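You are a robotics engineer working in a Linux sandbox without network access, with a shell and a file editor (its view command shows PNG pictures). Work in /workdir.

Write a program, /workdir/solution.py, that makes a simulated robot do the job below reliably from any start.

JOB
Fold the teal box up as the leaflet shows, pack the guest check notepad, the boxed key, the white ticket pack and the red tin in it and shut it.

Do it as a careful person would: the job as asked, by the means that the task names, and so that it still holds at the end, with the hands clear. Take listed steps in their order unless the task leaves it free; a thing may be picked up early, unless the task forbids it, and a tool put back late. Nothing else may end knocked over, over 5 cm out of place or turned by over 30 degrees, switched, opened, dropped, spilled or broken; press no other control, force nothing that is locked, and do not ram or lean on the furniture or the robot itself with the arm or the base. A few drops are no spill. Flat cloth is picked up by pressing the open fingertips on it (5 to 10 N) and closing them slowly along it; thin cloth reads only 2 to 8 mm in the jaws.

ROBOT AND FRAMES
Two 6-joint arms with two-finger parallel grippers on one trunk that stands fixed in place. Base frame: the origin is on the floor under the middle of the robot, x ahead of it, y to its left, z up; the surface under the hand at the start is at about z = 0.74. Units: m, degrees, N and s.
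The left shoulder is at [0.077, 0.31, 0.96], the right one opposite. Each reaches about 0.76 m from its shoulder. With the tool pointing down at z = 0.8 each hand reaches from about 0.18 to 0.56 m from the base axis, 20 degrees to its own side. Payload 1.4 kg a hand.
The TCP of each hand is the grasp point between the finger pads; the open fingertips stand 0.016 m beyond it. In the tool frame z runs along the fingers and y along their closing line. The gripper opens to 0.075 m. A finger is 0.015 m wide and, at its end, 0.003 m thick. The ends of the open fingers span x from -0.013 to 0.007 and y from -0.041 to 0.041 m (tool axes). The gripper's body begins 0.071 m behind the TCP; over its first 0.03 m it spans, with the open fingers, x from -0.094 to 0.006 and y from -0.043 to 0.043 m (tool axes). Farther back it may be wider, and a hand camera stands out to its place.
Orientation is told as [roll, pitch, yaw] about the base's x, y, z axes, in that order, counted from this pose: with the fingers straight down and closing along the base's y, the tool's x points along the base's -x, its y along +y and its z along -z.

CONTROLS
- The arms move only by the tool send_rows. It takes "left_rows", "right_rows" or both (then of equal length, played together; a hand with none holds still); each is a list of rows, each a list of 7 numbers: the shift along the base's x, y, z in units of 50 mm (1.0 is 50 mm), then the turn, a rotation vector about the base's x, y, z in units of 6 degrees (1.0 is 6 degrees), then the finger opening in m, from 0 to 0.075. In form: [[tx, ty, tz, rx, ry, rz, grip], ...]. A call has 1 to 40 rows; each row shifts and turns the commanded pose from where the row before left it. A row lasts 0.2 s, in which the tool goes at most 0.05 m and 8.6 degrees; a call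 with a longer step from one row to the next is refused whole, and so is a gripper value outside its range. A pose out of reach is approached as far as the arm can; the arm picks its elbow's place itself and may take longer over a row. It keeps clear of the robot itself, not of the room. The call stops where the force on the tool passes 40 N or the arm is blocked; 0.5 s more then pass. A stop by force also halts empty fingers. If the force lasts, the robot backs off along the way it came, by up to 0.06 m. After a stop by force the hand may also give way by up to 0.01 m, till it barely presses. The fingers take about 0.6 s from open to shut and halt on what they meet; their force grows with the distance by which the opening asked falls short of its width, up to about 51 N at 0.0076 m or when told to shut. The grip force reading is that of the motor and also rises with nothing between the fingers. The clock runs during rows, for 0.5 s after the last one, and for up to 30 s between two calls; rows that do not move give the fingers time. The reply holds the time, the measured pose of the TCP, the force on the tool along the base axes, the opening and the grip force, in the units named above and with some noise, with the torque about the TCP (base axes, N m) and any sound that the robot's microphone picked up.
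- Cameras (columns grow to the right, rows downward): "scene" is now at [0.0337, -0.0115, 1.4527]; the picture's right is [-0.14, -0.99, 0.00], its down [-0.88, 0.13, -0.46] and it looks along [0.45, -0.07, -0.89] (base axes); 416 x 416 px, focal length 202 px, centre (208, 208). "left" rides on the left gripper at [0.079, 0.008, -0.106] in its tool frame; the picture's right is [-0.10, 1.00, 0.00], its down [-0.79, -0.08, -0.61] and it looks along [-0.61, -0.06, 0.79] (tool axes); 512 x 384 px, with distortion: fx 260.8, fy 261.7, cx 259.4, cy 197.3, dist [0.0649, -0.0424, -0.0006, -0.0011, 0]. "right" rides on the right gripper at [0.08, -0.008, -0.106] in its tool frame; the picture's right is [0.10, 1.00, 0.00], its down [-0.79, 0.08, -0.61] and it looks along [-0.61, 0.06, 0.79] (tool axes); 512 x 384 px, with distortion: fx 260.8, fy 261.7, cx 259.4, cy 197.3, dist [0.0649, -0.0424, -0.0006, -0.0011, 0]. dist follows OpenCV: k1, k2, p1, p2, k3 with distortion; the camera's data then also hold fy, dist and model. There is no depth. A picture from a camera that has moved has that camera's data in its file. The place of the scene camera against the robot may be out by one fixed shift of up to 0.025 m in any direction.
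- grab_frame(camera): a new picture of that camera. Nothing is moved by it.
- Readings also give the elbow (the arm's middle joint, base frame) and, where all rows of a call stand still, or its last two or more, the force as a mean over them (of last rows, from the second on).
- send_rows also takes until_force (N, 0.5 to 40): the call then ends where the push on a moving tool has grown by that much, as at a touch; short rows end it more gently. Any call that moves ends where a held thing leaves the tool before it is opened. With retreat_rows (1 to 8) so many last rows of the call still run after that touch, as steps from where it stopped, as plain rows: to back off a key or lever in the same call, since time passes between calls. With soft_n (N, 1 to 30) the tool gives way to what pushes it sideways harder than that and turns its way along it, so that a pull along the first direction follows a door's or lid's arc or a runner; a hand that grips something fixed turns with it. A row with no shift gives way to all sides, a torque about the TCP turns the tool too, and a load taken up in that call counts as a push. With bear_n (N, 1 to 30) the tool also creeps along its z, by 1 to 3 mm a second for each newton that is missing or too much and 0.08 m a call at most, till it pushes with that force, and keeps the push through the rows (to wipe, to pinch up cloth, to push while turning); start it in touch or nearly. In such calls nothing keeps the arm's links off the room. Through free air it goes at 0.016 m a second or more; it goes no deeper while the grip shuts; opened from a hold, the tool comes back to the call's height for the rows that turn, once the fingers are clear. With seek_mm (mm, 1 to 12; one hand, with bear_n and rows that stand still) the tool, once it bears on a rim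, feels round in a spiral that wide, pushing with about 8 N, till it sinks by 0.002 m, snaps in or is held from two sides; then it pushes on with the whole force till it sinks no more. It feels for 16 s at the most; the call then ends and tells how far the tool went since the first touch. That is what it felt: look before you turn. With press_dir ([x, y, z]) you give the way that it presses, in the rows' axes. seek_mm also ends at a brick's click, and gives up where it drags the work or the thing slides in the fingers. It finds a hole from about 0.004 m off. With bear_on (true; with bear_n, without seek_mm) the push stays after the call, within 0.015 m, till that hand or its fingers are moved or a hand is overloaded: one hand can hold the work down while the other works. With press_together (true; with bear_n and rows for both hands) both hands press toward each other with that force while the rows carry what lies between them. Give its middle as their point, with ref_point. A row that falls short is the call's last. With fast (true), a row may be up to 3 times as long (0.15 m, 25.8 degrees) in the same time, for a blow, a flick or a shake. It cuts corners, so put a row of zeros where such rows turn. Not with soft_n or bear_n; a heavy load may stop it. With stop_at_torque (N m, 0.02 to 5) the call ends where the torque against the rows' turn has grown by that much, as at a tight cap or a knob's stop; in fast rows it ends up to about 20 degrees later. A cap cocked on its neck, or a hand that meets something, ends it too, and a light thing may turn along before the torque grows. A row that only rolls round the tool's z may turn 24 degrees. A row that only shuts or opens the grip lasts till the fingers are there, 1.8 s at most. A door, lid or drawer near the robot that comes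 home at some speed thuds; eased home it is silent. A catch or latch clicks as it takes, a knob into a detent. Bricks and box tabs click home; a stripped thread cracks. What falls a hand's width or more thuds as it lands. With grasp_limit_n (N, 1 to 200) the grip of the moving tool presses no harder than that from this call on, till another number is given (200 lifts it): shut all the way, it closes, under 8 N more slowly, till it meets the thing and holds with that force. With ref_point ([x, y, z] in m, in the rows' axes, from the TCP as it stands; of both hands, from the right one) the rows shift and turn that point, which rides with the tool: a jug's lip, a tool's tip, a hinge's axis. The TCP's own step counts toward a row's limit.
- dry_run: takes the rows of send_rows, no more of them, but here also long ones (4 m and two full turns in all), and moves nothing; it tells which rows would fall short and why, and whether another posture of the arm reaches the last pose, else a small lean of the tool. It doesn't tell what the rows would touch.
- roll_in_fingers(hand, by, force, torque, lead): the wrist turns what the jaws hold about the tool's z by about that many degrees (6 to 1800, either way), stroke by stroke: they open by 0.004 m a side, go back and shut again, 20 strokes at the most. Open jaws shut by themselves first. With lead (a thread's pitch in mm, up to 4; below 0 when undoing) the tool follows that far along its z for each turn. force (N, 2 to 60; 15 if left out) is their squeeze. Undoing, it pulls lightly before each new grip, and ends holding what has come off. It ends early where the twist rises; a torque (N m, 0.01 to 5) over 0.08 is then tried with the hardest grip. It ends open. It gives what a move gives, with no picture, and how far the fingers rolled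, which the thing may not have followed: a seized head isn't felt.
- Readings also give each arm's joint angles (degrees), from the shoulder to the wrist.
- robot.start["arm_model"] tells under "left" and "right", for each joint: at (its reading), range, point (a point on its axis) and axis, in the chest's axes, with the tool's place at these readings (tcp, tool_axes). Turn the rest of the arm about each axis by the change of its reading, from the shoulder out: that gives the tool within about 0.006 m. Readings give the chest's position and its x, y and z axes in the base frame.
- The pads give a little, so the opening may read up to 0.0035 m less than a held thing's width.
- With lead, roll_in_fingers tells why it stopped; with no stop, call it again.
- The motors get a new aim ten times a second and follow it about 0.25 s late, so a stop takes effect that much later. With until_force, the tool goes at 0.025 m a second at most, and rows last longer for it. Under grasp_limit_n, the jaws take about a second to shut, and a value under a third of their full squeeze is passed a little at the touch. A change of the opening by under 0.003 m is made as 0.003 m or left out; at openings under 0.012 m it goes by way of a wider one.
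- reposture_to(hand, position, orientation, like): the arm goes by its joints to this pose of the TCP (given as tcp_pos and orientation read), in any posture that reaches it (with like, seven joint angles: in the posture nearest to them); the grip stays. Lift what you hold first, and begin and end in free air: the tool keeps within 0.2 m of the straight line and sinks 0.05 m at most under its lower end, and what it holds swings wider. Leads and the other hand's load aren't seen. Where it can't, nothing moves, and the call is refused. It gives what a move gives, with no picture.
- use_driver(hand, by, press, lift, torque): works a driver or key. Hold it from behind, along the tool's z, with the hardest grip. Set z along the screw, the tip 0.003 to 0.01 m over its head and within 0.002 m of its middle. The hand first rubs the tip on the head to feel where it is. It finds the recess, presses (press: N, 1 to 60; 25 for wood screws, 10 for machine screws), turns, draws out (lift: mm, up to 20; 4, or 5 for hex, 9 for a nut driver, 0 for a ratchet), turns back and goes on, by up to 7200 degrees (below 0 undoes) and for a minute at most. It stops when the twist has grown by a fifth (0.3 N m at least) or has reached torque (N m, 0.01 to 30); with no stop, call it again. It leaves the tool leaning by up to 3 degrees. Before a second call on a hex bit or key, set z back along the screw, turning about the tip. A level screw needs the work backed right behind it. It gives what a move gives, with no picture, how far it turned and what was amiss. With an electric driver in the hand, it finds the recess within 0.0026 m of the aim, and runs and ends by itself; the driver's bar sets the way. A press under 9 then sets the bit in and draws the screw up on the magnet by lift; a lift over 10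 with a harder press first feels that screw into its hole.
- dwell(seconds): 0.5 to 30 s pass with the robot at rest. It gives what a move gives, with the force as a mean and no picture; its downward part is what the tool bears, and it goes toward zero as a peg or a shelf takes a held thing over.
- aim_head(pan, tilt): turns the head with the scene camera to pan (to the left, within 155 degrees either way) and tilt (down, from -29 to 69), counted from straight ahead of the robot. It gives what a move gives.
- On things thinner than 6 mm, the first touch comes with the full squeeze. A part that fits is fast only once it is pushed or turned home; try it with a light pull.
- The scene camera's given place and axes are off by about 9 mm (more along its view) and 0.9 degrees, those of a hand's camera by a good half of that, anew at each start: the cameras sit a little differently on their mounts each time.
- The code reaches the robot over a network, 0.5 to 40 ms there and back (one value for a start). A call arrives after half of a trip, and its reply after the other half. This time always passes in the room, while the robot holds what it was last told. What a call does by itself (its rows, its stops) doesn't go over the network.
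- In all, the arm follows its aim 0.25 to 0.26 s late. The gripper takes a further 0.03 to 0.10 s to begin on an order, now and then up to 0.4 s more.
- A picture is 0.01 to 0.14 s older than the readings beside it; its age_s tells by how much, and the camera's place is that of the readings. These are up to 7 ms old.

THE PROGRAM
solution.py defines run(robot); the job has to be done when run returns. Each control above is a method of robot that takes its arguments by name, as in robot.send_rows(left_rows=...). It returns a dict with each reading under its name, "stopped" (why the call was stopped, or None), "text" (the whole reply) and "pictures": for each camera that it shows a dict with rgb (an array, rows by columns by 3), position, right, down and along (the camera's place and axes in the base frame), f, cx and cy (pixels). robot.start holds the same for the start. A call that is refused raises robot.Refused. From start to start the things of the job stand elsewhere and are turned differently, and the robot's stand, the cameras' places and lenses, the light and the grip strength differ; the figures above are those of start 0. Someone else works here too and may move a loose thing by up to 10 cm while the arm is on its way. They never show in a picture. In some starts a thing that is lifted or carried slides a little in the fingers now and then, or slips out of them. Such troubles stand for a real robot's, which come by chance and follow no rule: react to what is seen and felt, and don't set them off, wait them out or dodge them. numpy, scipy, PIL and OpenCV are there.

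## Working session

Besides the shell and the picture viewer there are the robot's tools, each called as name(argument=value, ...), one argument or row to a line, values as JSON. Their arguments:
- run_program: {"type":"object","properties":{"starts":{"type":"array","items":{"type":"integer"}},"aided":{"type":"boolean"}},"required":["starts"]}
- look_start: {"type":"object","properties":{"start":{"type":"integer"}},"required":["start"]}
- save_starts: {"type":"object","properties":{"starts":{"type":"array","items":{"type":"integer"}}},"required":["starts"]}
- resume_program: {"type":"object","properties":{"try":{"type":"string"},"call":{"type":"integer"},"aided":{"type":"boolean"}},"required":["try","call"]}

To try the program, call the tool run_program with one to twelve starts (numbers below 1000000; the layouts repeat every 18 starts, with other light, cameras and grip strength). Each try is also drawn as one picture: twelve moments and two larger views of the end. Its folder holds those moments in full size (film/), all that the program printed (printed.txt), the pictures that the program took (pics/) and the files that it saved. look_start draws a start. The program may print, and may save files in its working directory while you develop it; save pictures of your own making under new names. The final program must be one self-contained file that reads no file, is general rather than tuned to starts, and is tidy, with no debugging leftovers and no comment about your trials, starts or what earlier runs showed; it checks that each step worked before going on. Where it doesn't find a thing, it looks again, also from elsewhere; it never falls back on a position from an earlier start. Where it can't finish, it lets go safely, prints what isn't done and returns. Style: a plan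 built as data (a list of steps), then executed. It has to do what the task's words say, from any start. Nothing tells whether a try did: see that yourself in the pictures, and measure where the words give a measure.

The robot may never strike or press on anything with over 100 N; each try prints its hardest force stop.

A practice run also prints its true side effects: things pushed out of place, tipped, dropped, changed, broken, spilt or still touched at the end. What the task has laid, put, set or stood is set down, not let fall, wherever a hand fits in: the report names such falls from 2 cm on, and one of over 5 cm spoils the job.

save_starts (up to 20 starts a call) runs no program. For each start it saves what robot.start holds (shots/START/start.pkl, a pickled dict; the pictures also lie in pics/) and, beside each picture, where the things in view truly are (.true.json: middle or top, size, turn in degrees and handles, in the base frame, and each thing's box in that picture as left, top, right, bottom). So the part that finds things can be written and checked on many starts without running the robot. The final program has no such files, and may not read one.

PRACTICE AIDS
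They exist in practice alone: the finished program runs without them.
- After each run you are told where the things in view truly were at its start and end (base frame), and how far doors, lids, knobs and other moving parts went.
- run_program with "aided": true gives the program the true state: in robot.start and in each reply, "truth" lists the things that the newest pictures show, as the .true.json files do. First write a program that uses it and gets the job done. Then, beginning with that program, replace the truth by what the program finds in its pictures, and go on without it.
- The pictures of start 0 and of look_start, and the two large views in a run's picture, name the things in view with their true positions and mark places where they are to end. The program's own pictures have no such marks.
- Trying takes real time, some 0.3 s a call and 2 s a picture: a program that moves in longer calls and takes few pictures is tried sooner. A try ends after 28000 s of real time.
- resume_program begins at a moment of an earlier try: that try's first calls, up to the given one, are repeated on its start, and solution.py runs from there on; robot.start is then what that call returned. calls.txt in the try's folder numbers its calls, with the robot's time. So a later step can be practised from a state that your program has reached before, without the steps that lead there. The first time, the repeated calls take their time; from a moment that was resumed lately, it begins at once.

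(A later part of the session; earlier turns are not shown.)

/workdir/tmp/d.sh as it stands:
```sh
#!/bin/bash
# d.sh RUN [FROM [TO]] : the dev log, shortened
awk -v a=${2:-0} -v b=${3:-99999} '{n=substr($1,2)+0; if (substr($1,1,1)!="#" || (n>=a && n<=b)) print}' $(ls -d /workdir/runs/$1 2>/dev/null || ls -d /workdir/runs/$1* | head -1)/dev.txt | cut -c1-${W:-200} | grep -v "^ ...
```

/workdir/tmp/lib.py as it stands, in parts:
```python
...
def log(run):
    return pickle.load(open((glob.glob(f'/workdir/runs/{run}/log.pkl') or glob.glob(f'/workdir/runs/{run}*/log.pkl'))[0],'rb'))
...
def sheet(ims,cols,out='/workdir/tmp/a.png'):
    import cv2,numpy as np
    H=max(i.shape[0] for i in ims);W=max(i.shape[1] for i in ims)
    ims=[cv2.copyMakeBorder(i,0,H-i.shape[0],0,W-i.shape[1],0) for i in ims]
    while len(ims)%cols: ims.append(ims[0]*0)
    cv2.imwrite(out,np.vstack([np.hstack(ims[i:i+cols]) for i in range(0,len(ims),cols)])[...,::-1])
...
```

```bash
cd /workdir && cat src/job.py src/box.py
```

```text
HERE = np.eye(4)[None]
SPAN = {'side': WALL, 'front': WALL, 'inner': INNER_Y - INNER_END, 'wing': WING_X - LID_X, 'flap': FLAP_END - LID_END}


def crease_frame(box, name, along=0.0):
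    """Axes on a crease: x the way its panel points when flat, y along the crease, z off the panel it hangs on."""
    parent, point, axis, _ = PANELS[name]
    return box.frames[parent] @ frame(np.column_stack([np.cross(EZ, axis), -axis, EZ]), point + along * np.abs(axis))


def polar(radius, degrees):
    return radius * np.array([np.cos(np.radians(degrees)), np.sin(np.radians(degrees))])


class Stance:
    """The right hand over a crease, its jaws closing across it. Places are (outward, up) from the crease;
    side tells how far outward of the jaws' middle the fingertip lies that is meant."""

    def __init__(self, box, name, along, slant, flip):
        self.name, self.along, self.slant, self.flip = name, along, slant, flip
        self.length = SPAN[name.rstrip('+-')]
        self.pin = np.array([-.75 * self.length, CARD / 2])
        self.anchor(box)

    def anchor(self, box):
        self.K = crease_frame(box, self.name, self.along)

    def point(self, place):
        return apply(self.K, [place[0], 0, place[1]])

    def pose(self, lean, place, side=0.0):
        R = self.K[:3, :3] @ rot(EY, -lean) @ rot(EX, self.slant) @ axes(-EZ, self.flip * EY)
        return tip_pose(R, self.point(place), self.flip * side)

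    def pressing(self, force, lean, place, side=0.0, spot=None):
        outward, up = (0, -force) if np.isscalar(force) else force
        spot = (0, self.flip * side, TIP) if spot is None else spot
        return loaded('right', self.pose(lean, place, side), self.K[:3, :3] @ [outward, 0, up], spot)

    def spanning(self, inner, outer):
        """Lean, place and opening that put the two fingertips at these places."""
        apart = np.subtract(outer, inner)
        return np.degrees(np.arctan2(apart[1], apart[0])), inner + apart / 2, min(np.linalg.norm(apart), OPEN)

    def tip(self, rig, side=0.0):
        return apply(inv(self.K) @ rig.pose('right'), [0, self.flip * side, TIP])[::2]

    def lean(self, rig):
        return self.spanning(self.tip(rig), self.tip(rig, .01))[0]


class Way:
    """One way of doing something: the hand, the poses that decide it, how awkward it is, how far the hand keeps off
    the card, the points that it presses on, of which the first has to have the table under it, and how hard it presses."""

    def __init__(self, how, hand, poses, cost=0.0, room=np.inf, rests=(), force=0.0):
        self.how, self.hand, self.cost, self.room, self.force = how, hand, cost, room, force
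        self.poses, self.rests = np.array(poses), np.array(rests)


class Job:
    """The robot, and what it knows of the box and the things."""

    def __init__(self, robot):
        self.rig = Rig(robot)
        self.box, self.doubts, self.views, self.measured = None, (), [], {}
        self.mats, self.things, self.missed, self.dragged = {}, {}, {}, []

    def right(self, path=(), gap=None, **options):
        """A move of the right hand alone."""
        return self.rig.move({'right': path} if len(path) else {}, None if gap is None else {'right': gap}, **options)

    def holds_card(self, least=.0005, most=.004):
        return least < self.rig.gap('right') < most

    def expect(self, angles, *doubts):
        """Notes how the creases should stand after what comes next, and how they may stand instead."""
        self.box, self.doubts = self.box.bent(angles), doubts

    def shift_box(self, T):
        """Notes a new place of the box, and so of what is in it."""
        move = T @ inv(self.box.T)
        self.things = {name: move @ place if inside(self.box, place) else place for name, place in self.things.items()}
        self.box = self.box.at(T)

    def observe(self, *cameras):
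        """Finds the box again from the head and from these hands, and settles the doubts about its creases.
        If it is not as expected, it is sought farther off, and then with every crease in doubt."""
        views = self.views = [self.rig.look(camera) for camera in ('scene', *cameras)]
        for turn, span in ((12, .05), (45, .15)):
            loose = set().union(*self.doubts)
            box, share, best = self.best_fit([self.box.bent(angles) for angles in ({}, *self.doubts)], loose, turn, span)
            if share > .42:
                break
        else:
            for name in NAMES[1:]:
                box = gauged(views, box, name, np.arange(0, 100, 6), 8)
            loose = {name for name in NAMES[1:] if abs(box.angles[name] - self.box.angles[name]) > 8}
            box, share, best = self.best_fit([box], loose, 12, .05)
            if share < .42:
                raise Failed('the box does not look as it should')
        seen = {n: box.angles[n] for n in loose if best or abs(box.angles[n] - self.box.angles[n]) > 8}
        if cameras:
            self.doubts = ()
        elif seen:
            self.doubts = (*self.doubts, {n: self.box.angles[n] for n in seen})
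        self.box, self.measured = self.box.bent(seen), box.angles
        self.shift_box(level(*box.T[:2, 3], yaw_of(box.T)))

    def best_fit(self, states, loose, turn, span):
        """Fits each state of the box to the last pictures. Gives the best fit, the share of its edges that was met, and its number."""
        sigma = {n: 8 if n in loose else 3 if abs(angle) > 3 else .5 for n, angle in self.box.angles.items()}

        def fitted(start):
            return fit_box(self.views, start, (.015, .015, .0015, .4, .4, 5), sigma, (20, 14, 10, 7, 5, 4, 3, 3))[:2]

        outlined = [place_by_outline(self.views[0], state, range(-turn, turn + 1, 3), span)[0] for state in states]
        found = [max(fitted(state), fitted(other), key=lambda fit: fit[1]) for state, other in zip(states, outlined)]
        near = max(found, key=lambda fit: fit[1])[0]
        fits = [max(fit, fitted(state.at(near.T)), key=lambda fit: fit[1]) for state, fit in zip(states, found)]
        best = int(np.argmax([evidence(self.views, box) + 10 * (k == 0) for k, (box, _) in enumerate(fits)]))
        note('observe', self, [view.camera for view in self.views[1:]], fits, best)
        return *fits[best], best

    def merit(self, way, moves=HERE):
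        """How good a way is after each of these moves of what it works on. It is far below zero where it cannot be done."""
        poses = moves[:, None] @ way.poses
        room, cost = np.minimum(self.rig.room(way.hand, poses, 2.2 * way.force).min(1), way.room), way.cost
        if len(way.rests):
            rests = apply_all(moves, way.rests)
            inset = 1000 * self.rig.table.inset(rests)
            room, cost = np.minimum(room, inset[:, 0]), cost + 4 * (inset.min(1) < 0) + 8 * (self.off_things(rests).min(1) < .02)
        stretch = np.maximum(60 - inverse(way.hand, poses)[..., 2].min(1), 0)
        return np.minimum(room, 12) - cost - stretch / 5 - 100 * (room < 0)

    def best(self, ways, what):
        way = max(ways, key=lambda way: self.merit(way)[0], default=None)
        note('choose', self, what, way)
        if way is None or self.merit(way)[0] < -50:
            raise Failed(f'no hand gets at {what}')
        return way

    def choose(self, ways, what):
        return self.best(ways, what).how

    def places(self, yaws):
        """Places for the box on the free part of the table."""
        front = self.rig.table.front
        places = np.array([level(x, y, yaw) for x in np.arange(front + .06, front + .28, .015)
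                           for y in np.arange(-.46, -.15, .02) for yaw in yaws])
        return places[self.lying_room(places) > 0]

    def rims_at(self, places):
        return apply_all(places @ inv(self.box.T), rim_points(self.box)[::3])

    def lying_room(self, places):
        """By how many millimetres the box would keep off the obstacles at these places, and far enough on the table.
        With its lid in the air it rests on the back of its floor alone, which then may hardly jut over the edge."""
        table, jut = self.rig.table, .04 if self.box.angles['back'] < 10 else .01
        floor = apply_all(places @ inv(self.box.T), self.box.corners('floor'))
        return 1000 * np.min([table.clearance(self.rims_at(places)).min(1) - .008, table.inset(floor).min(1) + jut, self.off_beam(places)], 0)

    def off_beam(self, places):
        """How far what stands up of the box would keep from the beam that carries the arms."""
        rims = self.rims_at(places)
        return np.where(rims[..., 2] > TABLE + .025, rims[..., 0] - BEAM[:, 0].max() - .015, 1).min(1)

    def loose_things(self):
        """The things that are not in the box."""
        return {name: T for name, T in self.things.items() if not inside(self.box, T)}

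    def off_things(self, points):
        """How far points keep from the loose things."""
        table = self.rig.table
        return table.read(table.distance([footprint(name, T) for name, T in self.loose_things().items()]), points)


def slide_path(start, goal):
    """The box's places on a straight slide. It turns so that its lid never points away from the robot."""
    first, last = ((yaw_of(T) + 80) % 360 - 80 for T in (start, goal))
    count = int(max(abs(last - first) / 8, np.linalg.norm(goal[:3, 3] - start[:3, 3]) / .03)) + 2
    return np.array([level(x, y, yaw) for x, y, yaw in np.linspace([*start[:2, 3], first], [*goal[:2, 3], last], count)])


def handle_ways(box):
    for name, slant, flip in itertools.product(('side-', 'side+'), (0, 15, -15), (1, -1)):
        if box.angles[name] > 60:
            s = Stance(box, name, 0, slant, flip)
            yield Way(s, 'right', [s.pose(0, (0, .03)), s.pose(0, (0, .11))], abs(slant) / 5)


def slide(job, goal):
    """Takes the box by a side wall and slides it to a place, or as far toward it as one grip allows."""
    rig, path = job.rig, slide_path(job.box.T, goal)
    rig.park('left')
    clear_away(job, path)
    moves = path @ inv(job.box.T)
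    merits = {way: np.minimum.accumulate(job.merit(way, moves)) for way in handle_ways(job.box)}
    count = max((np.sum(merit > -50) for merit in merits.values()), default=0)
    if count < 2:
        return nudge(job, (goal - job.box.T)[:3, 3])
    way = max(merits, key=lambda way: merits[way][count - 1])
    note('slide', job, way, path[count - 1])
    rig.travel({'right': way.poses[1]}, grip={'right': .056}, height=TABLE + .19, rest=1)
    job.observe('right')
    way.how.anchor(job.box)
    job.right([way.how.pose(0, (0, .03))], step=.025, rest=1)
    job.right(gap=0, grasp_limit_n=200, rest=2)
    if not job.holds_card():
        raise Failed('the side wall is not between the fingers')
    job.right(moves[1:count] @ way.poses[0], step=.015, turn=4, rest=2)
    job.shift_box(path[count - 1])
    rig.make_up('right', moves[count - 1] @ way.poses[0])
    job.right(gap=.035, rest=1)
    job.right([moves[count - 1] @ way.poses[1]], rest=2)
    job.observe('right')


def nudge(job, shift):
    """Shifts a box that has no wall to take it by, with the fingertips pressed on its floor."""
    rig, ways = job.rig, []
    for x, y, spin in itertools.product((0, -.04, .04, -.07, .07), (0, -.04, .04), (0, 90, -90)):
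        point = apply(job.box.T, [x, y, CARD])
        T = tip_pose(leaning('right', point, 0, 0, spin), point)
        ways.append(Way(T, 'right', [T, shifted(T, shift), shifted(T, .07 * EZ)], 50 * np.hypot(x, y),
                        clear_of(rim_points(job.box, above=.008), [T], .03), [point], 12))
    T = job.choose(ways, 'the box to shift it')
    note('nudge', job, shift)
    rig.travel({'right': shifted(T, .015 * EZ)}, grip={'right': .03})
    job.right([T], step=.006)
    job.right([loaded('right', T, -9 * EZ)], step=.015, rest=1)
    job.right([loaded('right', shifted(T, share * shift), 4 * unit(shift) - 9 * EZ) for share in np.linspace(0, 1, 6)], step=.012, rest=2)
    job.shift_box(shifted(job.box.T, (rig.pose('right') - T)[:3, 3] * (1, 1, 0)))
    job.right([shifted(rig.pose('right'), z * EZ) for z in (0, .07)], rest=1)
    job.observe('right')


def arrange(job, *needs, aside=0):
    """Sees to it that the box lies where each need, a list of ways, can be met well, with no thing in the way.
    Aside tells how much it counts that the box leaves the table between the arms free."""
    origin, needs = inv(job.box.T), [[way for way in need if way.room > 0] for need in needs]
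    if not all(needs):
        raise Failed('the card leaves the hand no room')

    def worth(places):
        merit = np.min([np.max([job.merit(way, places @ origin) for way in need], 0) for need in needs], 0)
        rims = job.rims_at(places)
        hindrance = 5 * (job.off_things(rims).min(1) < .015) + aside * np.maximum(rims[..., 1].max(1) + .15, 0)
        return np.minimum(merit, 9) + np.clip(job.lying_room(places), -20, 15) / 5 - hindrance - 50 * (job.off_beam(places) < -.01)

    has_handle = any(handle_ways(job.box))
    if worth(job.box.T[None]) < (9 if has_handle else -5):
        places = job.places(range(-30, 46, 5) if has_handle else [yaw_of(job.box.T)])
        worths = worth(places)
        for least in (2.5, 5, 7, 9, 12):
            moves = inv(job.box.T) @ places
            effort = 8 * np.linalg.norm(moves[:, :2, 3], axis=1) + np.arccos(np.clip(moves[:, 0, 0], -1, 1))
            gains = worths - worth(job.box.T[None]) - effort
            note('arrange', job, worth(job.box.T[None]), worths, gains, places)
            if gains.max(initial=0) < least:
                break
            slide(job, places[gains.argmax()])
    clear_away(job, [job.box.T])


def turn_lid_left(job):
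    """A box that lies with its lid to the right is first turned crosswise, with the lid toward the robot."""
    for _ in range(3):
        if abs(yaw_of(job.box.T)) < 105:
            return
        places = job.places([90])
        rooms = [min(job.lying_room(slide_path(job.box.T, place)[2:]).min(), 15) for place in places]
        inset = job.rig.table.inset(places[:, :3, 3])
        slide(job, places[np.argmax(rooms - 100 * abs(inset - .14) - 40 * abs(places[:, 1, 3] + .28))])
    raise Failed('the box would not turn round')


# The box, in its own frame: origin under the middle of the floor panel, y toward the lid, z up.
CARD = 0.002
HX, HY, WALL = 0.101, 0.0745, 0.055
EAR_Y, EAR_END = 0.0722, 0.1313
LID_Y, LID_END, LID_X = 0.1297, 0.2716, 0.0973
TOP_Y, INNER_Y, INNER_END = -0.1296, -0.134, -0.1873
WING_X, FLAP_END = 0.1455, 0.3195


def _panels():
    """name: (parent, point on the crease, axis of the crease, outline as it lies flat)."""
    def strip(x0, y0, x1, y1):
        return [(-x0, y0), (x0, y0), (x1, y1), (-x1, y1)]
    P = {'floor': (None, (0, 0), EZ, strip(HX, -HY, HX, HY)),
         'front': ('floor', (0, -HY), -EX, strip(HX, -HY, HX, TOP_Y)),
         'top': ('front', (0, TOP_Y), -EX, strip(.099, TOP_Y, .099, INNER_Y)),
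         'inner': ('top', (0, INNER_Y), -EX, strip(.0985, INNER_Y, .0955, INNER_END)),
         'back': ('floor', (0, HY), EX, strip(HX, HY, HX, LID_Y)),
         'lid': ('back', (0, LID_Y), EX, strip(LID_X, LID_Y, LID_X, LID_END)),
         'flap': ('lid', (0, LID_END), EX, strip(.094, LID_END, .081, FLAP_END))}
    wing = [(LID_X, .1335), (.1135, .1405), (.126, .1535), (.137, .170), (WING_X, .189), (WING_X, .2487), (LID_X, .2675)]
    ear = [(.1035, EAR_Y), (.1545, EAR_Y), (.1545, .113), (.144, EAR_END), (.1035, EAR_END)]
    for s, n in ((-1, '-'), (1, '+')):
        P['side' + n] = ('floor', (s * HX, 0), -s * EY, [(s * HX, -EAR_Y), (s * .156, -EAR_Y), (s * .156, EAR_Y), (s * HX, EAR_Y)])
        P['wing' + n] = ('lid', (s * LID_X, 0), -s * EY, [(s * x, y) for x, y in wing])
        for t, e in ((-1, 'front ear'), (1, 'back ear')):
            P[e + n] = ('side' + n, (0, t * EAR_Y), t * EX, [(s * x, t * y) for x, y in ear])
    return {name: (parent, np.array([*point, CARD / 2]), axis, np.array(outline))
            for name, (parent, point, axis, outline) in P.items()}


PANELS = _panels()
NAMES = list(PANELS)


def carried_by(name):
    """The creases between a panel and the floor."""
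    return [] if name == 'floor' else [name] + carried_by(PANELS[name][0])


def depth_inside(outline, xy):
    """How far points lie inside a convex outline; below zero outside it."""
    along = np.roll(outline, -1, 0) - outline
    inward = np.column_stack([-along[:, 1], along[:, 0]]) / np.linalg.norm(along, axis=1)[:, None]
    inward *= np.sign(np.dot(outline.mean(0) - outline[0], inward[0]))
    return (xy @ inward.T - (outline * inward).sum(1)).min(-1)


class Box:
    """Where the box lies and how far each of its creases is bent."""

    def __init__(self, T, angles=None):
        self.T = T
        self.angles = dict.fromkeys(NAMES[1:], 0.0) if angles is None else dict(angles)
        self.frames = {'floor': T}
        for name, (parent, point, axis, _) in list(PANELS.items())[1:]:
            self.frames[name] = self.frames[parent] @ about(axis, point, self.angles[name])

    def bent(self, angles):
        return Box(self.T, {**self.angles, **angles})

    def at(self, T):
        return Box(T, self.angles)

    def corners(self, name):
        outline = PANELS[name][3]
        return apply(self.frames[name], np.column_stack([outline, np.full(len(outline), CARD / 2)]))

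    def hides(self, eye, pts, slack=0.004):
        """Which points have card between them and the eye."""
        hidden = np.zeros(len(pts), bool)
        far = np.linalg.norm(pts - eye, axis=1)
        for name, F in self.frames.items():
            e, P = apply(inv(F), eye), apply(inv(F), pts)
            s = (CARD / 2 - e[2]) / (P[:, 2] - e[2] + 1e-12)
            hidden |= (s > 0) & ((1 - s) * far > slack) & (depth_inside(PANELS[name][3], e[:2] + s[:, None] * (P - e)[:, :2]) > 0)
        return hidden
```

```bash
cd /workdir && W=190 tmp/d.sh 082_start1006 640 760; cat tmp/show.py
```

```text
#643   spot white ticket pack right (0.563,-0.277,148) 0.34 (0.397,-0.368,8) 0.50 
#645   spot white ticket pack scene (0.607,-0.023,102) 0.13 (0.433,-0.362,8) 1.50 
#646   see (0.429,-0.338,6) shares [0.66]  
#646 STEP 16 pack the red tin t=1124
#647   see (0.429,-0.337,6) shares [0.66]  
#648   spot red tin scene (0.667,0.077,-8) 1.50 (0.373,-0.364,-8) 0.21 
#648  choose the red tin left  cost -5.1 room 17 merit 17.1
#650   spot red tin left (0.661,0.073,-8) 1.43 (0.484,-0.387,-8) 0.25 
#657   spot red tin scene (0.517,0.164,-8) 1.52 (0.373,-0.364,-8) 0.21 
#658   see (0.429,-0.337,6) shares [0.65]  
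#658  carry red tin left 0 cost 0.0 room 99 merit 39.0 (0.517,0.164,-8) -> (0.290,0.115,-90)
#660   spot red tin left (0.519,0.161,-8) 1.67 (0.484,-0.387,-8) 0.25 
#670   spot red tin left (0.290,0.115,-8) 1.64 (0.510,-0.267,-8) 0.47 
#670  carry red tin right 0 cost 0.0 room 99 merit 12.0 (0.290,0.115,-8) -> (0.425,-0.305,6)
#673   spot red tin right (0.294,0.116,-8) 1.64 (0.339,-0.325,-8) 0.50 
#680   see right (0.431,-0.338,6) shares [0.52]  
#686   spot red tin right (0.535,-0.418,-8) 0.21 (0.428,-0.308,-8) 1.28 
#686 STEP 17 shut the lid t=1245
#688   see (0.429,-0.338,6) shares [0.66]  
#688  choose the lid right front along 0.000 slant 15 flip -1 cost 3.0 room 99 merit 9.0
#691   see right (0.433,-0.342,6) shares [0.71]  
#692    front pushed [-74 151   1 151] lean -0.2 gap 75.0 1.6 F [-4 -2 10] 0.45 
#694   see right (0.431,-0.347,7) shares [0.4, 0.13, 0.16, 0.13, 0.13] [29, -82, -37, -51, -82] back:88>82 lid:57>52
#694   see right (0.431,-0.347,7) shares [0.4, 0.13, 0.16, 0.13, 0.13] [29, -82, -37, -51, -62] back:88>82 lid:57>52
#694   see right (0.431,-0.351,7) shares [0.52]  back:88>81 lid:57>51 wing+:92>53
#694  choose the back wall left  cost 0.3 room 99 merit 9.0
#697    front tuck [ 34. -25.] [0. 0.] [-87 154 -29 150] lean -3.9 gap 58.4 25.2 F [-3  1 12] 1.16 
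#698    front tuck [ 25. -22.] [ 4. -6.] [-77 149 -23 136] lean -13.5 gap 56.2 20.7 F [-1  0 11] 1.03 
#699    front tuck [ 21. -22.] [ 4. -6.] [-75 146 -27 126] lean -22.8 gap 51.8 17.1 F [-1  0 10] 0.79 
#700    front tuck [ 22. -25.] [ 4. -6.] [-78 148 -38 125] lean -29.9 gap 46.3 21.8 F [ 0  1 10] 0.72 
#701    front tuck [ 17. -24.] [ 4. -6.] [-79 147 -42 122] lean -34.3 gap 44.7 47.4 F [-1  1  9] 0.65 
#702    front tuck [ 17. -24.] [ 4. -6.] [-79 147 -42 122] lean -34.3 gap 44.7 47.6 F [0 0 8] 0.62 
#703    front tuck [ 20. -32.] [ 4. -6.] [-75 143 -41 114] lean -40.0 gap 44.5 46.3 F [-2 -1 11] 0.15 
#704    front tuck [ 23. -43.] [ 4. -6.] [-74 142 -40 114] lean -39.8 gap 44.4 46.4 F [ 1  0 15] 0.19 
#705    front tuck [ 31. -50.] [ 4. -6.] [-80 141 -43 115] lean -35.3 gap 44.8 47.9 F [ 2 -2 18] 1.15 
#706    front tuck [ 14. -20.] [ 4. -6.] [-78 144 -43 117] lean -37.0 gap 44.3 45.8 F [-1 -2  6] 0.58 
#707    front tuck [ 14. -20.] [ 4. -6.] [-78 144 -43 117] lean -37.0 gap 44.3 45.4 F [-1  0  5] 0.57 
#708    front tuck [ 19. -32.] [ 4. -6.] [-75 143 -43 114] lean -42.0 gap 44.1 44.0 F [-2  1 11] -0.03 
#709    front tuck [ 21. -41.] [ 4. -6.] [-75 142 -42 113] lean -41.5 gap 44.1 44.3 F [ 0  0 16] 0.04 
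#710    front tuck [ 28. -50.] [ 4. -6.] [-79 140 -42 115] lean -35.4 gap 44.4 46.2 F [ 2 -2 17] 1.10 
#711    front tuck [ 11. -18.] [ 4. -6.] [-77 142 -43 115] lean -38.7 gap 43.6 52.5 F [-2  0  6] 0.31 
#712    front tuck [  9. -18.] [ 4. -6.] [-76 143 -42 115] lean -38.8 gap 43.6 52.8 F [-1  0  8] 0.28 
#713    front tuck [ 18. -30.] [ 4. -6.] [-77 144 -46 113] lean -44.6 gap 43.5 52.3 F [-3  0 10] -0.00 
#714    front tuck [ 21. -40.] [ 4. -6.] [-75 142 -44 112] lean -43.1 gap 43.5 52.2 F [ 0  0 14] 0.03 
#715    front tuck [ 28. -48.] [ 4. -6.] [-79 139 -44 114] lean -36.1 gap 43.4 51.5 F [ 2 -2 16] 1.03 
#716    front left [-98 121 -31 117] lean -4.1 gap 66.9 15.7 F [-3 -3 21] 1.70 
#718    front lowered [-98 115 -31 112] lean -2.4 gap 67.9 20.9 F [-3 -2 31] 2.13 
#719   ! stop ['shut', 'carry_out', 'steps'] stopped in row 7 (right hand): the held thing left the tool; the commanded pose is now the measured one []
#726   see right (0.439,-0.401,10) shares [0.28, 0.13, 0.12, 0.07, 0.13, 0.25, 0.14] [3, -6, -47, -70, -79, 0, -23] back:84>85 lid:60>58 flap:53>52
#726   see right (0.454,-0.458,12) shares [0.6, 0.51, 0.39, 0.15, 0.13, 0.49, 0.32] [50, 31, 20, -30, -79, 28, 11] back:84>81 lid:60>58 flap:53>54
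#727 FAILED the lid did not stay shut
#728   see (0.381,-0.414,11) shares [0.32]  
#728   see (0.370,-0.407,-0) shares [0.28]  
#728   see (0.372,-0.402,-3) shares [0.31]  
#728 FAILED the box does not look as it should
#729   see (0.383,-0.415,8) shares [0.29]  
#729   see (0.370,-0.406,-0) shares [0.27]  
#729   see (0.377,-0.412,12) shares [0.31]  
#729 FAILED the box does not look as it should
#730   see (0.383,-0.415,9) shares [0.31]  
#730   see (0.371,-0.407,-0) shares [0.27]  
#730   see (0.372,-0.401,-4) shares [0.31]  
#730 FAILED the box does not look as it should
#730 STOPPED the box does not look as it should
#730 END t=1349 None
import sys; sys.path.insert(0,'tmp')
from lib import *
import cv2,numpy as np
L=log(sys.argv[1]); sc=float(sys.argv[2]); ims=[]
for a in sys.argv[3:]:
    r=L[int(a)-1]; im=np.ascontiguousarray(list(r['pictures'].values())[0]['rgb'])
    im=cv2.resize(im,None,fx=sc,fy=sc,interpolation=cv2.INTER_AREA if sc<1 else cv2.INTER_CUBIC); cv2.putText(im,a,(3,14),0,.5,(255,0,255),2); ims.append(im)
sheet(ims,min(len(ims),max(1,int(1560//(512*sc)))))
```

```bash
cd /workdir && python3 tmp/show.py 082_start1006 1.0 688 690 691 693 694 726; ls runs/082_start1006 runs/082_start1006/film | head -40
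```

```text
runs/082_start1006:
calls.txt
dev.txt
film
film.png
log.pkl
pics
printed.txt
solution.py

runs/082_start1006/film:
00_0s.png
01_169s.png
02_470s.png
03_685s.png
04_848s.png
05_982s.png
06_1053s.png
07_1114s.png
08_1125s.png
09_1238s.png
10_1342s.png
11_1352s.png
```

View /workdir/tmp/a.png

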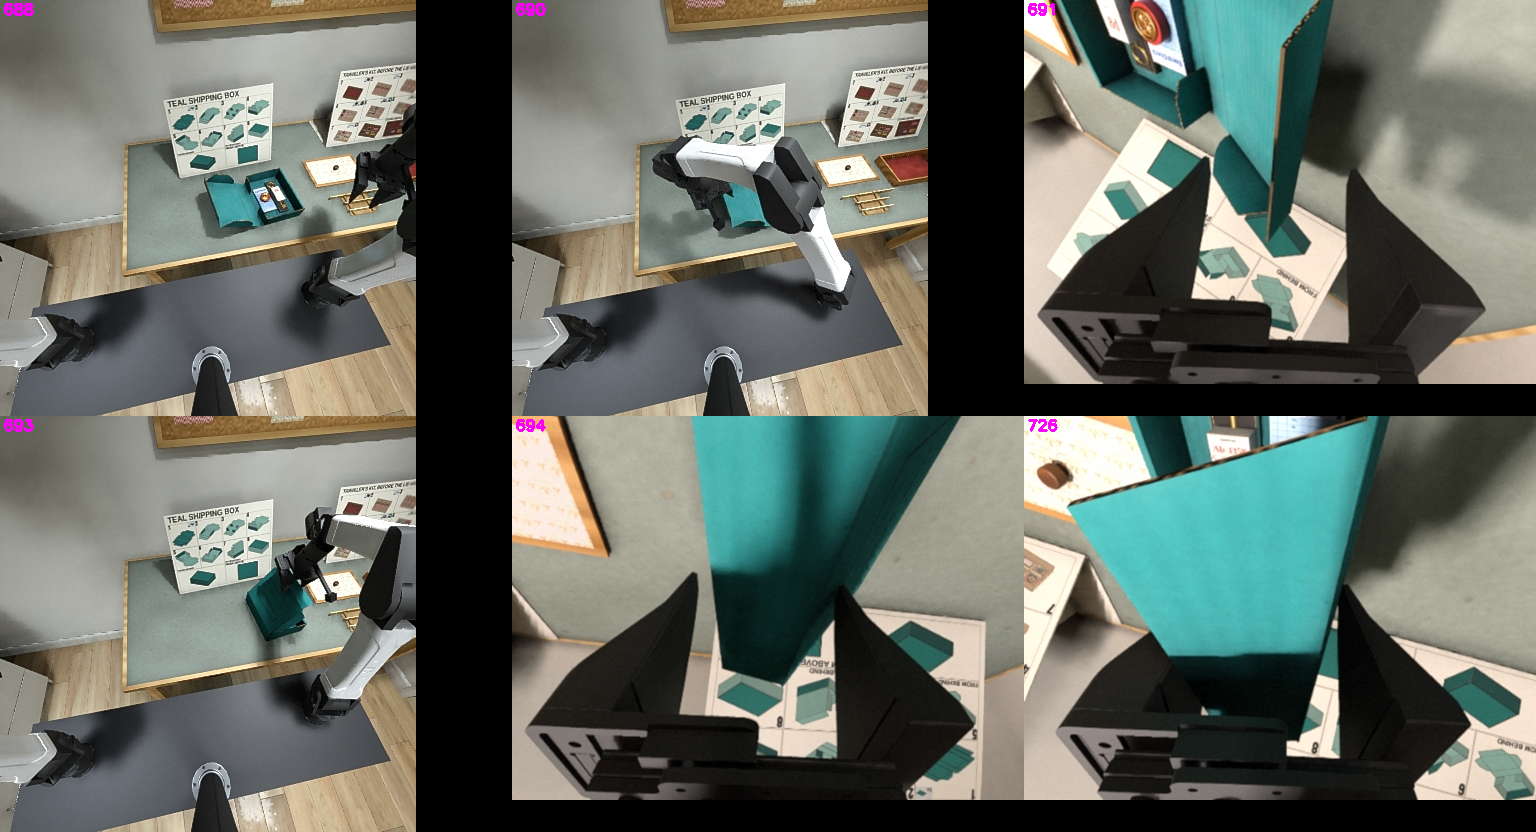

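```bash
cd /workdir && cat tmp/lib.py | head -60; cat > tmp/z.py <<'E'
import sys; sys.path.insert(0,'tmp')
from lib import *
import cv2,numpy as np
L=log(sys.argv[1]); ims=[]
for a in sys.argv[2:]:
    c,x0,y0,w=[int(v) for v in a.split(',')]
    im=np.ascontiguousarray(list(L[c-1]['pictures'].values())[0]['rgb'])[y0:y0+w,x0:x0+w]
    im=cv2.resize(im,(510,510),interpolation=cv2.INTER_CUBIC)
    im=(255*(im/255.)**.6).astype(np.uint8)
    cv2.putText(im,str(c),(3,14),0,.5,(255,0,255),2); ims.append(im)
sheet(ims,min(3,len(ims)))
E
python3 tmp/z.py 082_start1006 688,195,145,120 691,30,0,260 693,225,130,120 680,0,0,384 686,0,0,384 725,225,130,120; tail -30 runs/082_start1006/printed.txt; W=170 tmp/d.sh 082_start1006 | grep -n -i "wing\|side" | head -60
```

```text
import sys,pickle,glob,os
CORE=open('/workdir/src/ORDER').read().split()
def load(*files):
    src=''.join(open('/workdir/src/'+f).read() for f in files)
    g={}; open('/tmp/_cat.py','w').write(src); exec(compile(src,'/tmp/_cat.py','exec'),g); return {k:v for k,v in g.items() if not k.startswith('__')}
def log(run):
    return pickle.load(open((glob.glob(f'/workdir/runs/{run}/log.pkl') or glob.glob(f'/workdir/runs/{run}*/log.pkl'))[0],'rb'))
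def replay(G,r,cal=None):
    """a Rig standing at a log record"""
    class R:
        start=r;Refused=KeyError
        def grab_frame(s,camera): return r
    rig=G['Rig'](R());c=cal or r
    rig.offsets=dict(c['offsets']);rig.bases=dict(c.get('bases',rig.bases));rig.mounts=dict(c['mounts'])
    return rig
def view_of(G,r,cal=None):
    return replay(G,r,cal).look(r['args']['camera'])
TN = {'front': 'front wall', 'top': 'wall top', 'inner': 'inner wall', 'back': 'back wall', 'lid': 'lid', 'flap': 'lid flap'}
for _n, _w in (('-', 'left'), ('+', 'right')):
    TN.update({'side' + _n: _w + ' side', 'wing' + _n: _w + ' lid wing', 'front ear' + _n: _w + ' front ear', 'back ear' + _n: _w + ' back ear'})
def tbox(G,r):
    T=r['true'];b=T['teal box']
    return G['Box'](G['frame'](G['rot'](G['EZ'],b['yaw']),[*b['centre'][:2],.74]),{n:T.get('teal box '+t,{}).get('now',0.) for n,t in TN.items()})
def draw(G,v,box,sc=1.0,label=''):
    import cv2,numpy as np
    im=cv2.resize(v.rgb,None,fx=sc,fy=sc,interpolation=cv2.INTER_CUBIC)
    k,P,uv,out=G['rim_in_view'](v,box)
    if len(k):
        o,f=G['rim_offsets'](v,k,uv,out,3)
        for p,a,b in zip(uv,o,f): cv2.circle(im,tuple(int(x) for x in((p+.5)*sc-.5)*4),int(4*max(sc*.7,1)),(255,255,0) if b and abs(a)<1.2 else (255,0,0),-1,shift=2)
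    cv2.putText(im,label,(3,14),0,.5,(255,0,255),2)
    return im
def sheet(ims,cols,out='/workdir/tmp/a.png'):
    import cv2,numpy as np
    H=max(i.shape[0] for i in ims);W=max(i.shape[1] for i in ims)
    ims=[cv2.copyMakeBorder(i,0,H-i.shape[0],0,W-i.shape[1],0) for i in ims]
    while len(ims)%cols: ims.append(ims[0]*0)
    cv2.imwrite(out,np.vstack([np.hstack(ims[i:i+cols]) for i in range(0,len(ims),cols)])[...,::-1])
def job_at(G,run,n):
    """Job and Rig as they stood after call n of a run"""
    r=log(run)[n-1]; a=r['after']; rig=replay(G,r,a); rig.aim=a['aim']; job=G['Job'](rig)
    vars(job).update({k:G['Box'](*v[1:]) if isinstance(v,tuple) and len(v)==3 and isinstance(v[0],str) else v for k,v in a['job'].items()})
    return job
727 Trying again: the lid did not stay shut.
728 Trying again: the box does not look as it should.
729 Trying again: the box does not look as it should.
730 STOPPED in step 17 the box does not look as it should
7:#41 STEP 2 fold up one side t=77
8:#41  choose the side+ right side+ along 0.000 slant 0 flip -1 cost 0.0 room 30 merit 11.2
10:#47    side+ planted [-14   0  61  -2] lean -2.0 gap 75.0 0.1 F [ 0 -1 15] 0.08 
11:#52    side+ pry [-4  1  9  6] lean 21.0 gap 13.1 0.0 F [ 1  1 11] 0.10 
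12:#53  choose the side+ right side+ along 0.000 slant 0 flip -1 cost 0.0 room 30 merit 11.2
13:#56   see right (0.436,-0.275,16) shares [0.83, 0.83, 0.84, 0.76] [208, 208, 196, 148] side+:0>7
14:#59    side+ planted [-16   0  59  -2] lean -1.9 gap 74.8 0.1 F [ 1  0 14] 0.55 
15:#65    side+ pry [-7  1 24 19] lean 28.8 gap 36.4 0.1 F [1 0 9] 0.09 
16:#66  choose the side+ right side+ along 0.000 slant 0 flip -1 cost 0.0 room 30 merit 10.4
17:#69   see right (0.433,-0.274,16) shares [0.82, 0.82, 0.82, 0.76] [200, 200, 201, 145] side+:0>10
18:#72    side+ planted [-16   0  59  -3] lean -1.9 gap 75.0 0.1 F [ 0  1 15] 0.41 
19:#78    side+ pry [-5  1 39 26] lean 29.9 gap 51.0 6.9 F [ 3 -1  9] 0.25 
20:#79  choose the side+ right side+ along 0.000 slant 0 flip -1 cost 0.0 room 30 merit 10.7
21:#82   see right (0.432,-0.273,16) shares [0.85, 0.85] [198, 198] side+:13>15
22:#89    side+ climbed [-8 41 -7 41] lean -1.4 gap 1.0 53.6 F [1 0 7] 0.08 
23:#91    side+ held [-25  34 -24  34] lean 31.1 gap 1.0 54.1 F [-2  1  7] -0.06 
24:#94  choose the side+ right side+ along 0.000 slant 0 flip -1 cost 0.0 room 30 merit 10.9
26:#101    side+ pinned [-42   0  21   2] lean 1.7 gap 63.6 0.0 F [-1  0 17] 0.51 
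27:#107    side+ swept [-42   0 -26  13] lean 38.0 gap 20.9 1.1 F [1 0 8] -0.16 
28:#109  choose the side+ right side+ along 0.000 slant 0 flip -1 cost 0.0 room 30 merit 11.9
29:#112   see right (0.422,-0.277,16) shares [0.81, 0.77] [167, 160] side+:87>82
30:#116    side+ pinned [-42   1  22   3] lean 1.7 gap 64.0 0.0 F [-1  0 17] 0.51 
31:#122    side+ swept [-43   0 -26  13] lean 37.9 gap 21.3 2.2 F [0 1 9] -0.13 
32:#124  choose the side+ right side+ along 0.000 slant 0 flip -1 cost 0.0 room 30 merit 12.0
33:#127   see right (0.422,-0.277,17) shares [0.83, 0.78] [196, 177] side+:87>84
35:#127 STEP 4 fold up the other side t=230
37:#127  slide right side+ along 0.000 slant 0 flip 1 cost 0.0 room 99 (0.422,-0.277,17) -> (0.400,-0.240,30)
41:#138  choose the side- right side- along 0.000 slant 0 flip -1 cost 0.0 room 30 merit 10.5
43:#144    side- planted [-11   2  63   1] lean -0.7 gap 74.6 0.0 F [-1  2 18] -0.02 
44:#150    side- pry [-6  2 35 25] lean 29.0 gap 47.2 0.0 F [ 0 -1 14] 0.21 
45:#151  choose the side- right side- along 0.000 slant 0 flip -1 cost 0.0 room 30 merit 10.5
46:#154   see right (0.402,-0.244,30) shares [0.8, 0.8] [193, 193] side-:13>13
47:#161    side- climbed [-8 44 -7 44] lean -2.2 gap 1.0 54.1 F [0 0 7] 0.12 
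48:#163    side- held [-26  38 -25  38] lean 31.1 gap 1.0 54.0 F [0 0 6] -0.08 
49:#166  choose the side- right side- along 0.000 slant 0 flip -1 cost 0.0 room 30 merit 11.1
51:#173    side- pinned [-38   2  26   4] lean 2.6 gap 63.6 0.1 F [ 0  1 17] 0.56 
52:#180    side- swept [-33   2 -21  12] lean 39.6 gap 15.6 3.4 F [ 0  1 11] -0.20 
53:#182  choose the side- right side- along 0.020 slant 0 flip -1 cost 0.6 room 30 merit 10.0
54:#185   see right (0.409,-0.236,30) shares [0.79, 0.78] [169, 158] side-:87>85
72:#231  slide right side- along 0.000 slant 0 flip 1 cost 0.0 room 99 (0.398,-0.218,31) -> (0.415,-0.260,20)
79:#251    side+ front ear+ [-21  35 -20  35] lean -1.4 gap 1.2 53.8 F [ 1 -1  0] 0.02 
82:#261    side+ back ear+ [-17  36 -18  36] lean 178.8 gap 1.1 53.5 F [-1  1  0] -0.02 
85:#271    side- back ear- [-13  36 -14  36] lean 179.5 gap 1.1 52.7 F [-1  0  2] -0.05 
88:#281    side- front ear- [-13  36 -12  36] lean -0.6 gap 1.1 53.0 F [-1  0  2] -0.02 
91:#285  slide right side- along 0.000 slant 0 flip 1 cost 0.0 room 99 (0.418,-0.258,21) -> (0.400,-0.240,0)
115:#342 STEP 8 fold up the first wing t=613
117:#343  slide right side+ along 0.000 slant -15 flip -1 cost 3.0 room 99 (0.399,-0.241,0) -> (0.475,-0.420,20)
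121:#354  choose the wing- right wing- along 0.205 slant 0 flip -1 cost 0.3 room 30 merit 9.1
123:#361    wing- planted [-11   2  59   1] lean -0.7 gap 70.0 0.1 F [ 0 -1 16] 0.26 
124:#367    wing- pry [-3  2 31 21] lean 28.7 gap 38.7 0.1 F [-1  1 14] 0.17 
125:#368  choose the wing- right wing- along 0.205 slant 0 flip -1 cost 0.3 room 30 merit 8.9
126:#371   see right (0.474,-0.420,21) shares [0.83, 0.83] [180, 171] wing-:13>10
127:#378    wing- climbed [-6 39 -5 38] lean -1.6 gap 1.0 54.2 F [0 1 7] 0.09 
128:#380    wing- held [-22  33 -21  34] lean 30.9 gap 1.0 53.7 F [1 0 6] -0.04 
129:#383  choose the wing- right wing- along 0.205 slant 0 flip -1 cost 0.3 room 30 merit 6.8
131:#390    wing- pinned [-32   2  32   5] lean 2.8 gap 64.3 0.1 F [ 0  0 16] 0.58 
133:#401    wing- swept [-29   3 -22   9] lean 39.0 gap 9.8 7.7 F [ 1  0 11] -0.23 
134:#403  choose the wing- right wing- along 0.215 slant 0 flip -1 cost 0.0 room 30 merit 9.0
135:#406   see right (0.485,-0.414,20) shares [0.87, 0.87] [159, 161] wing-:92>85
136:#406 STEP 9 fold up the second wing t=719
```

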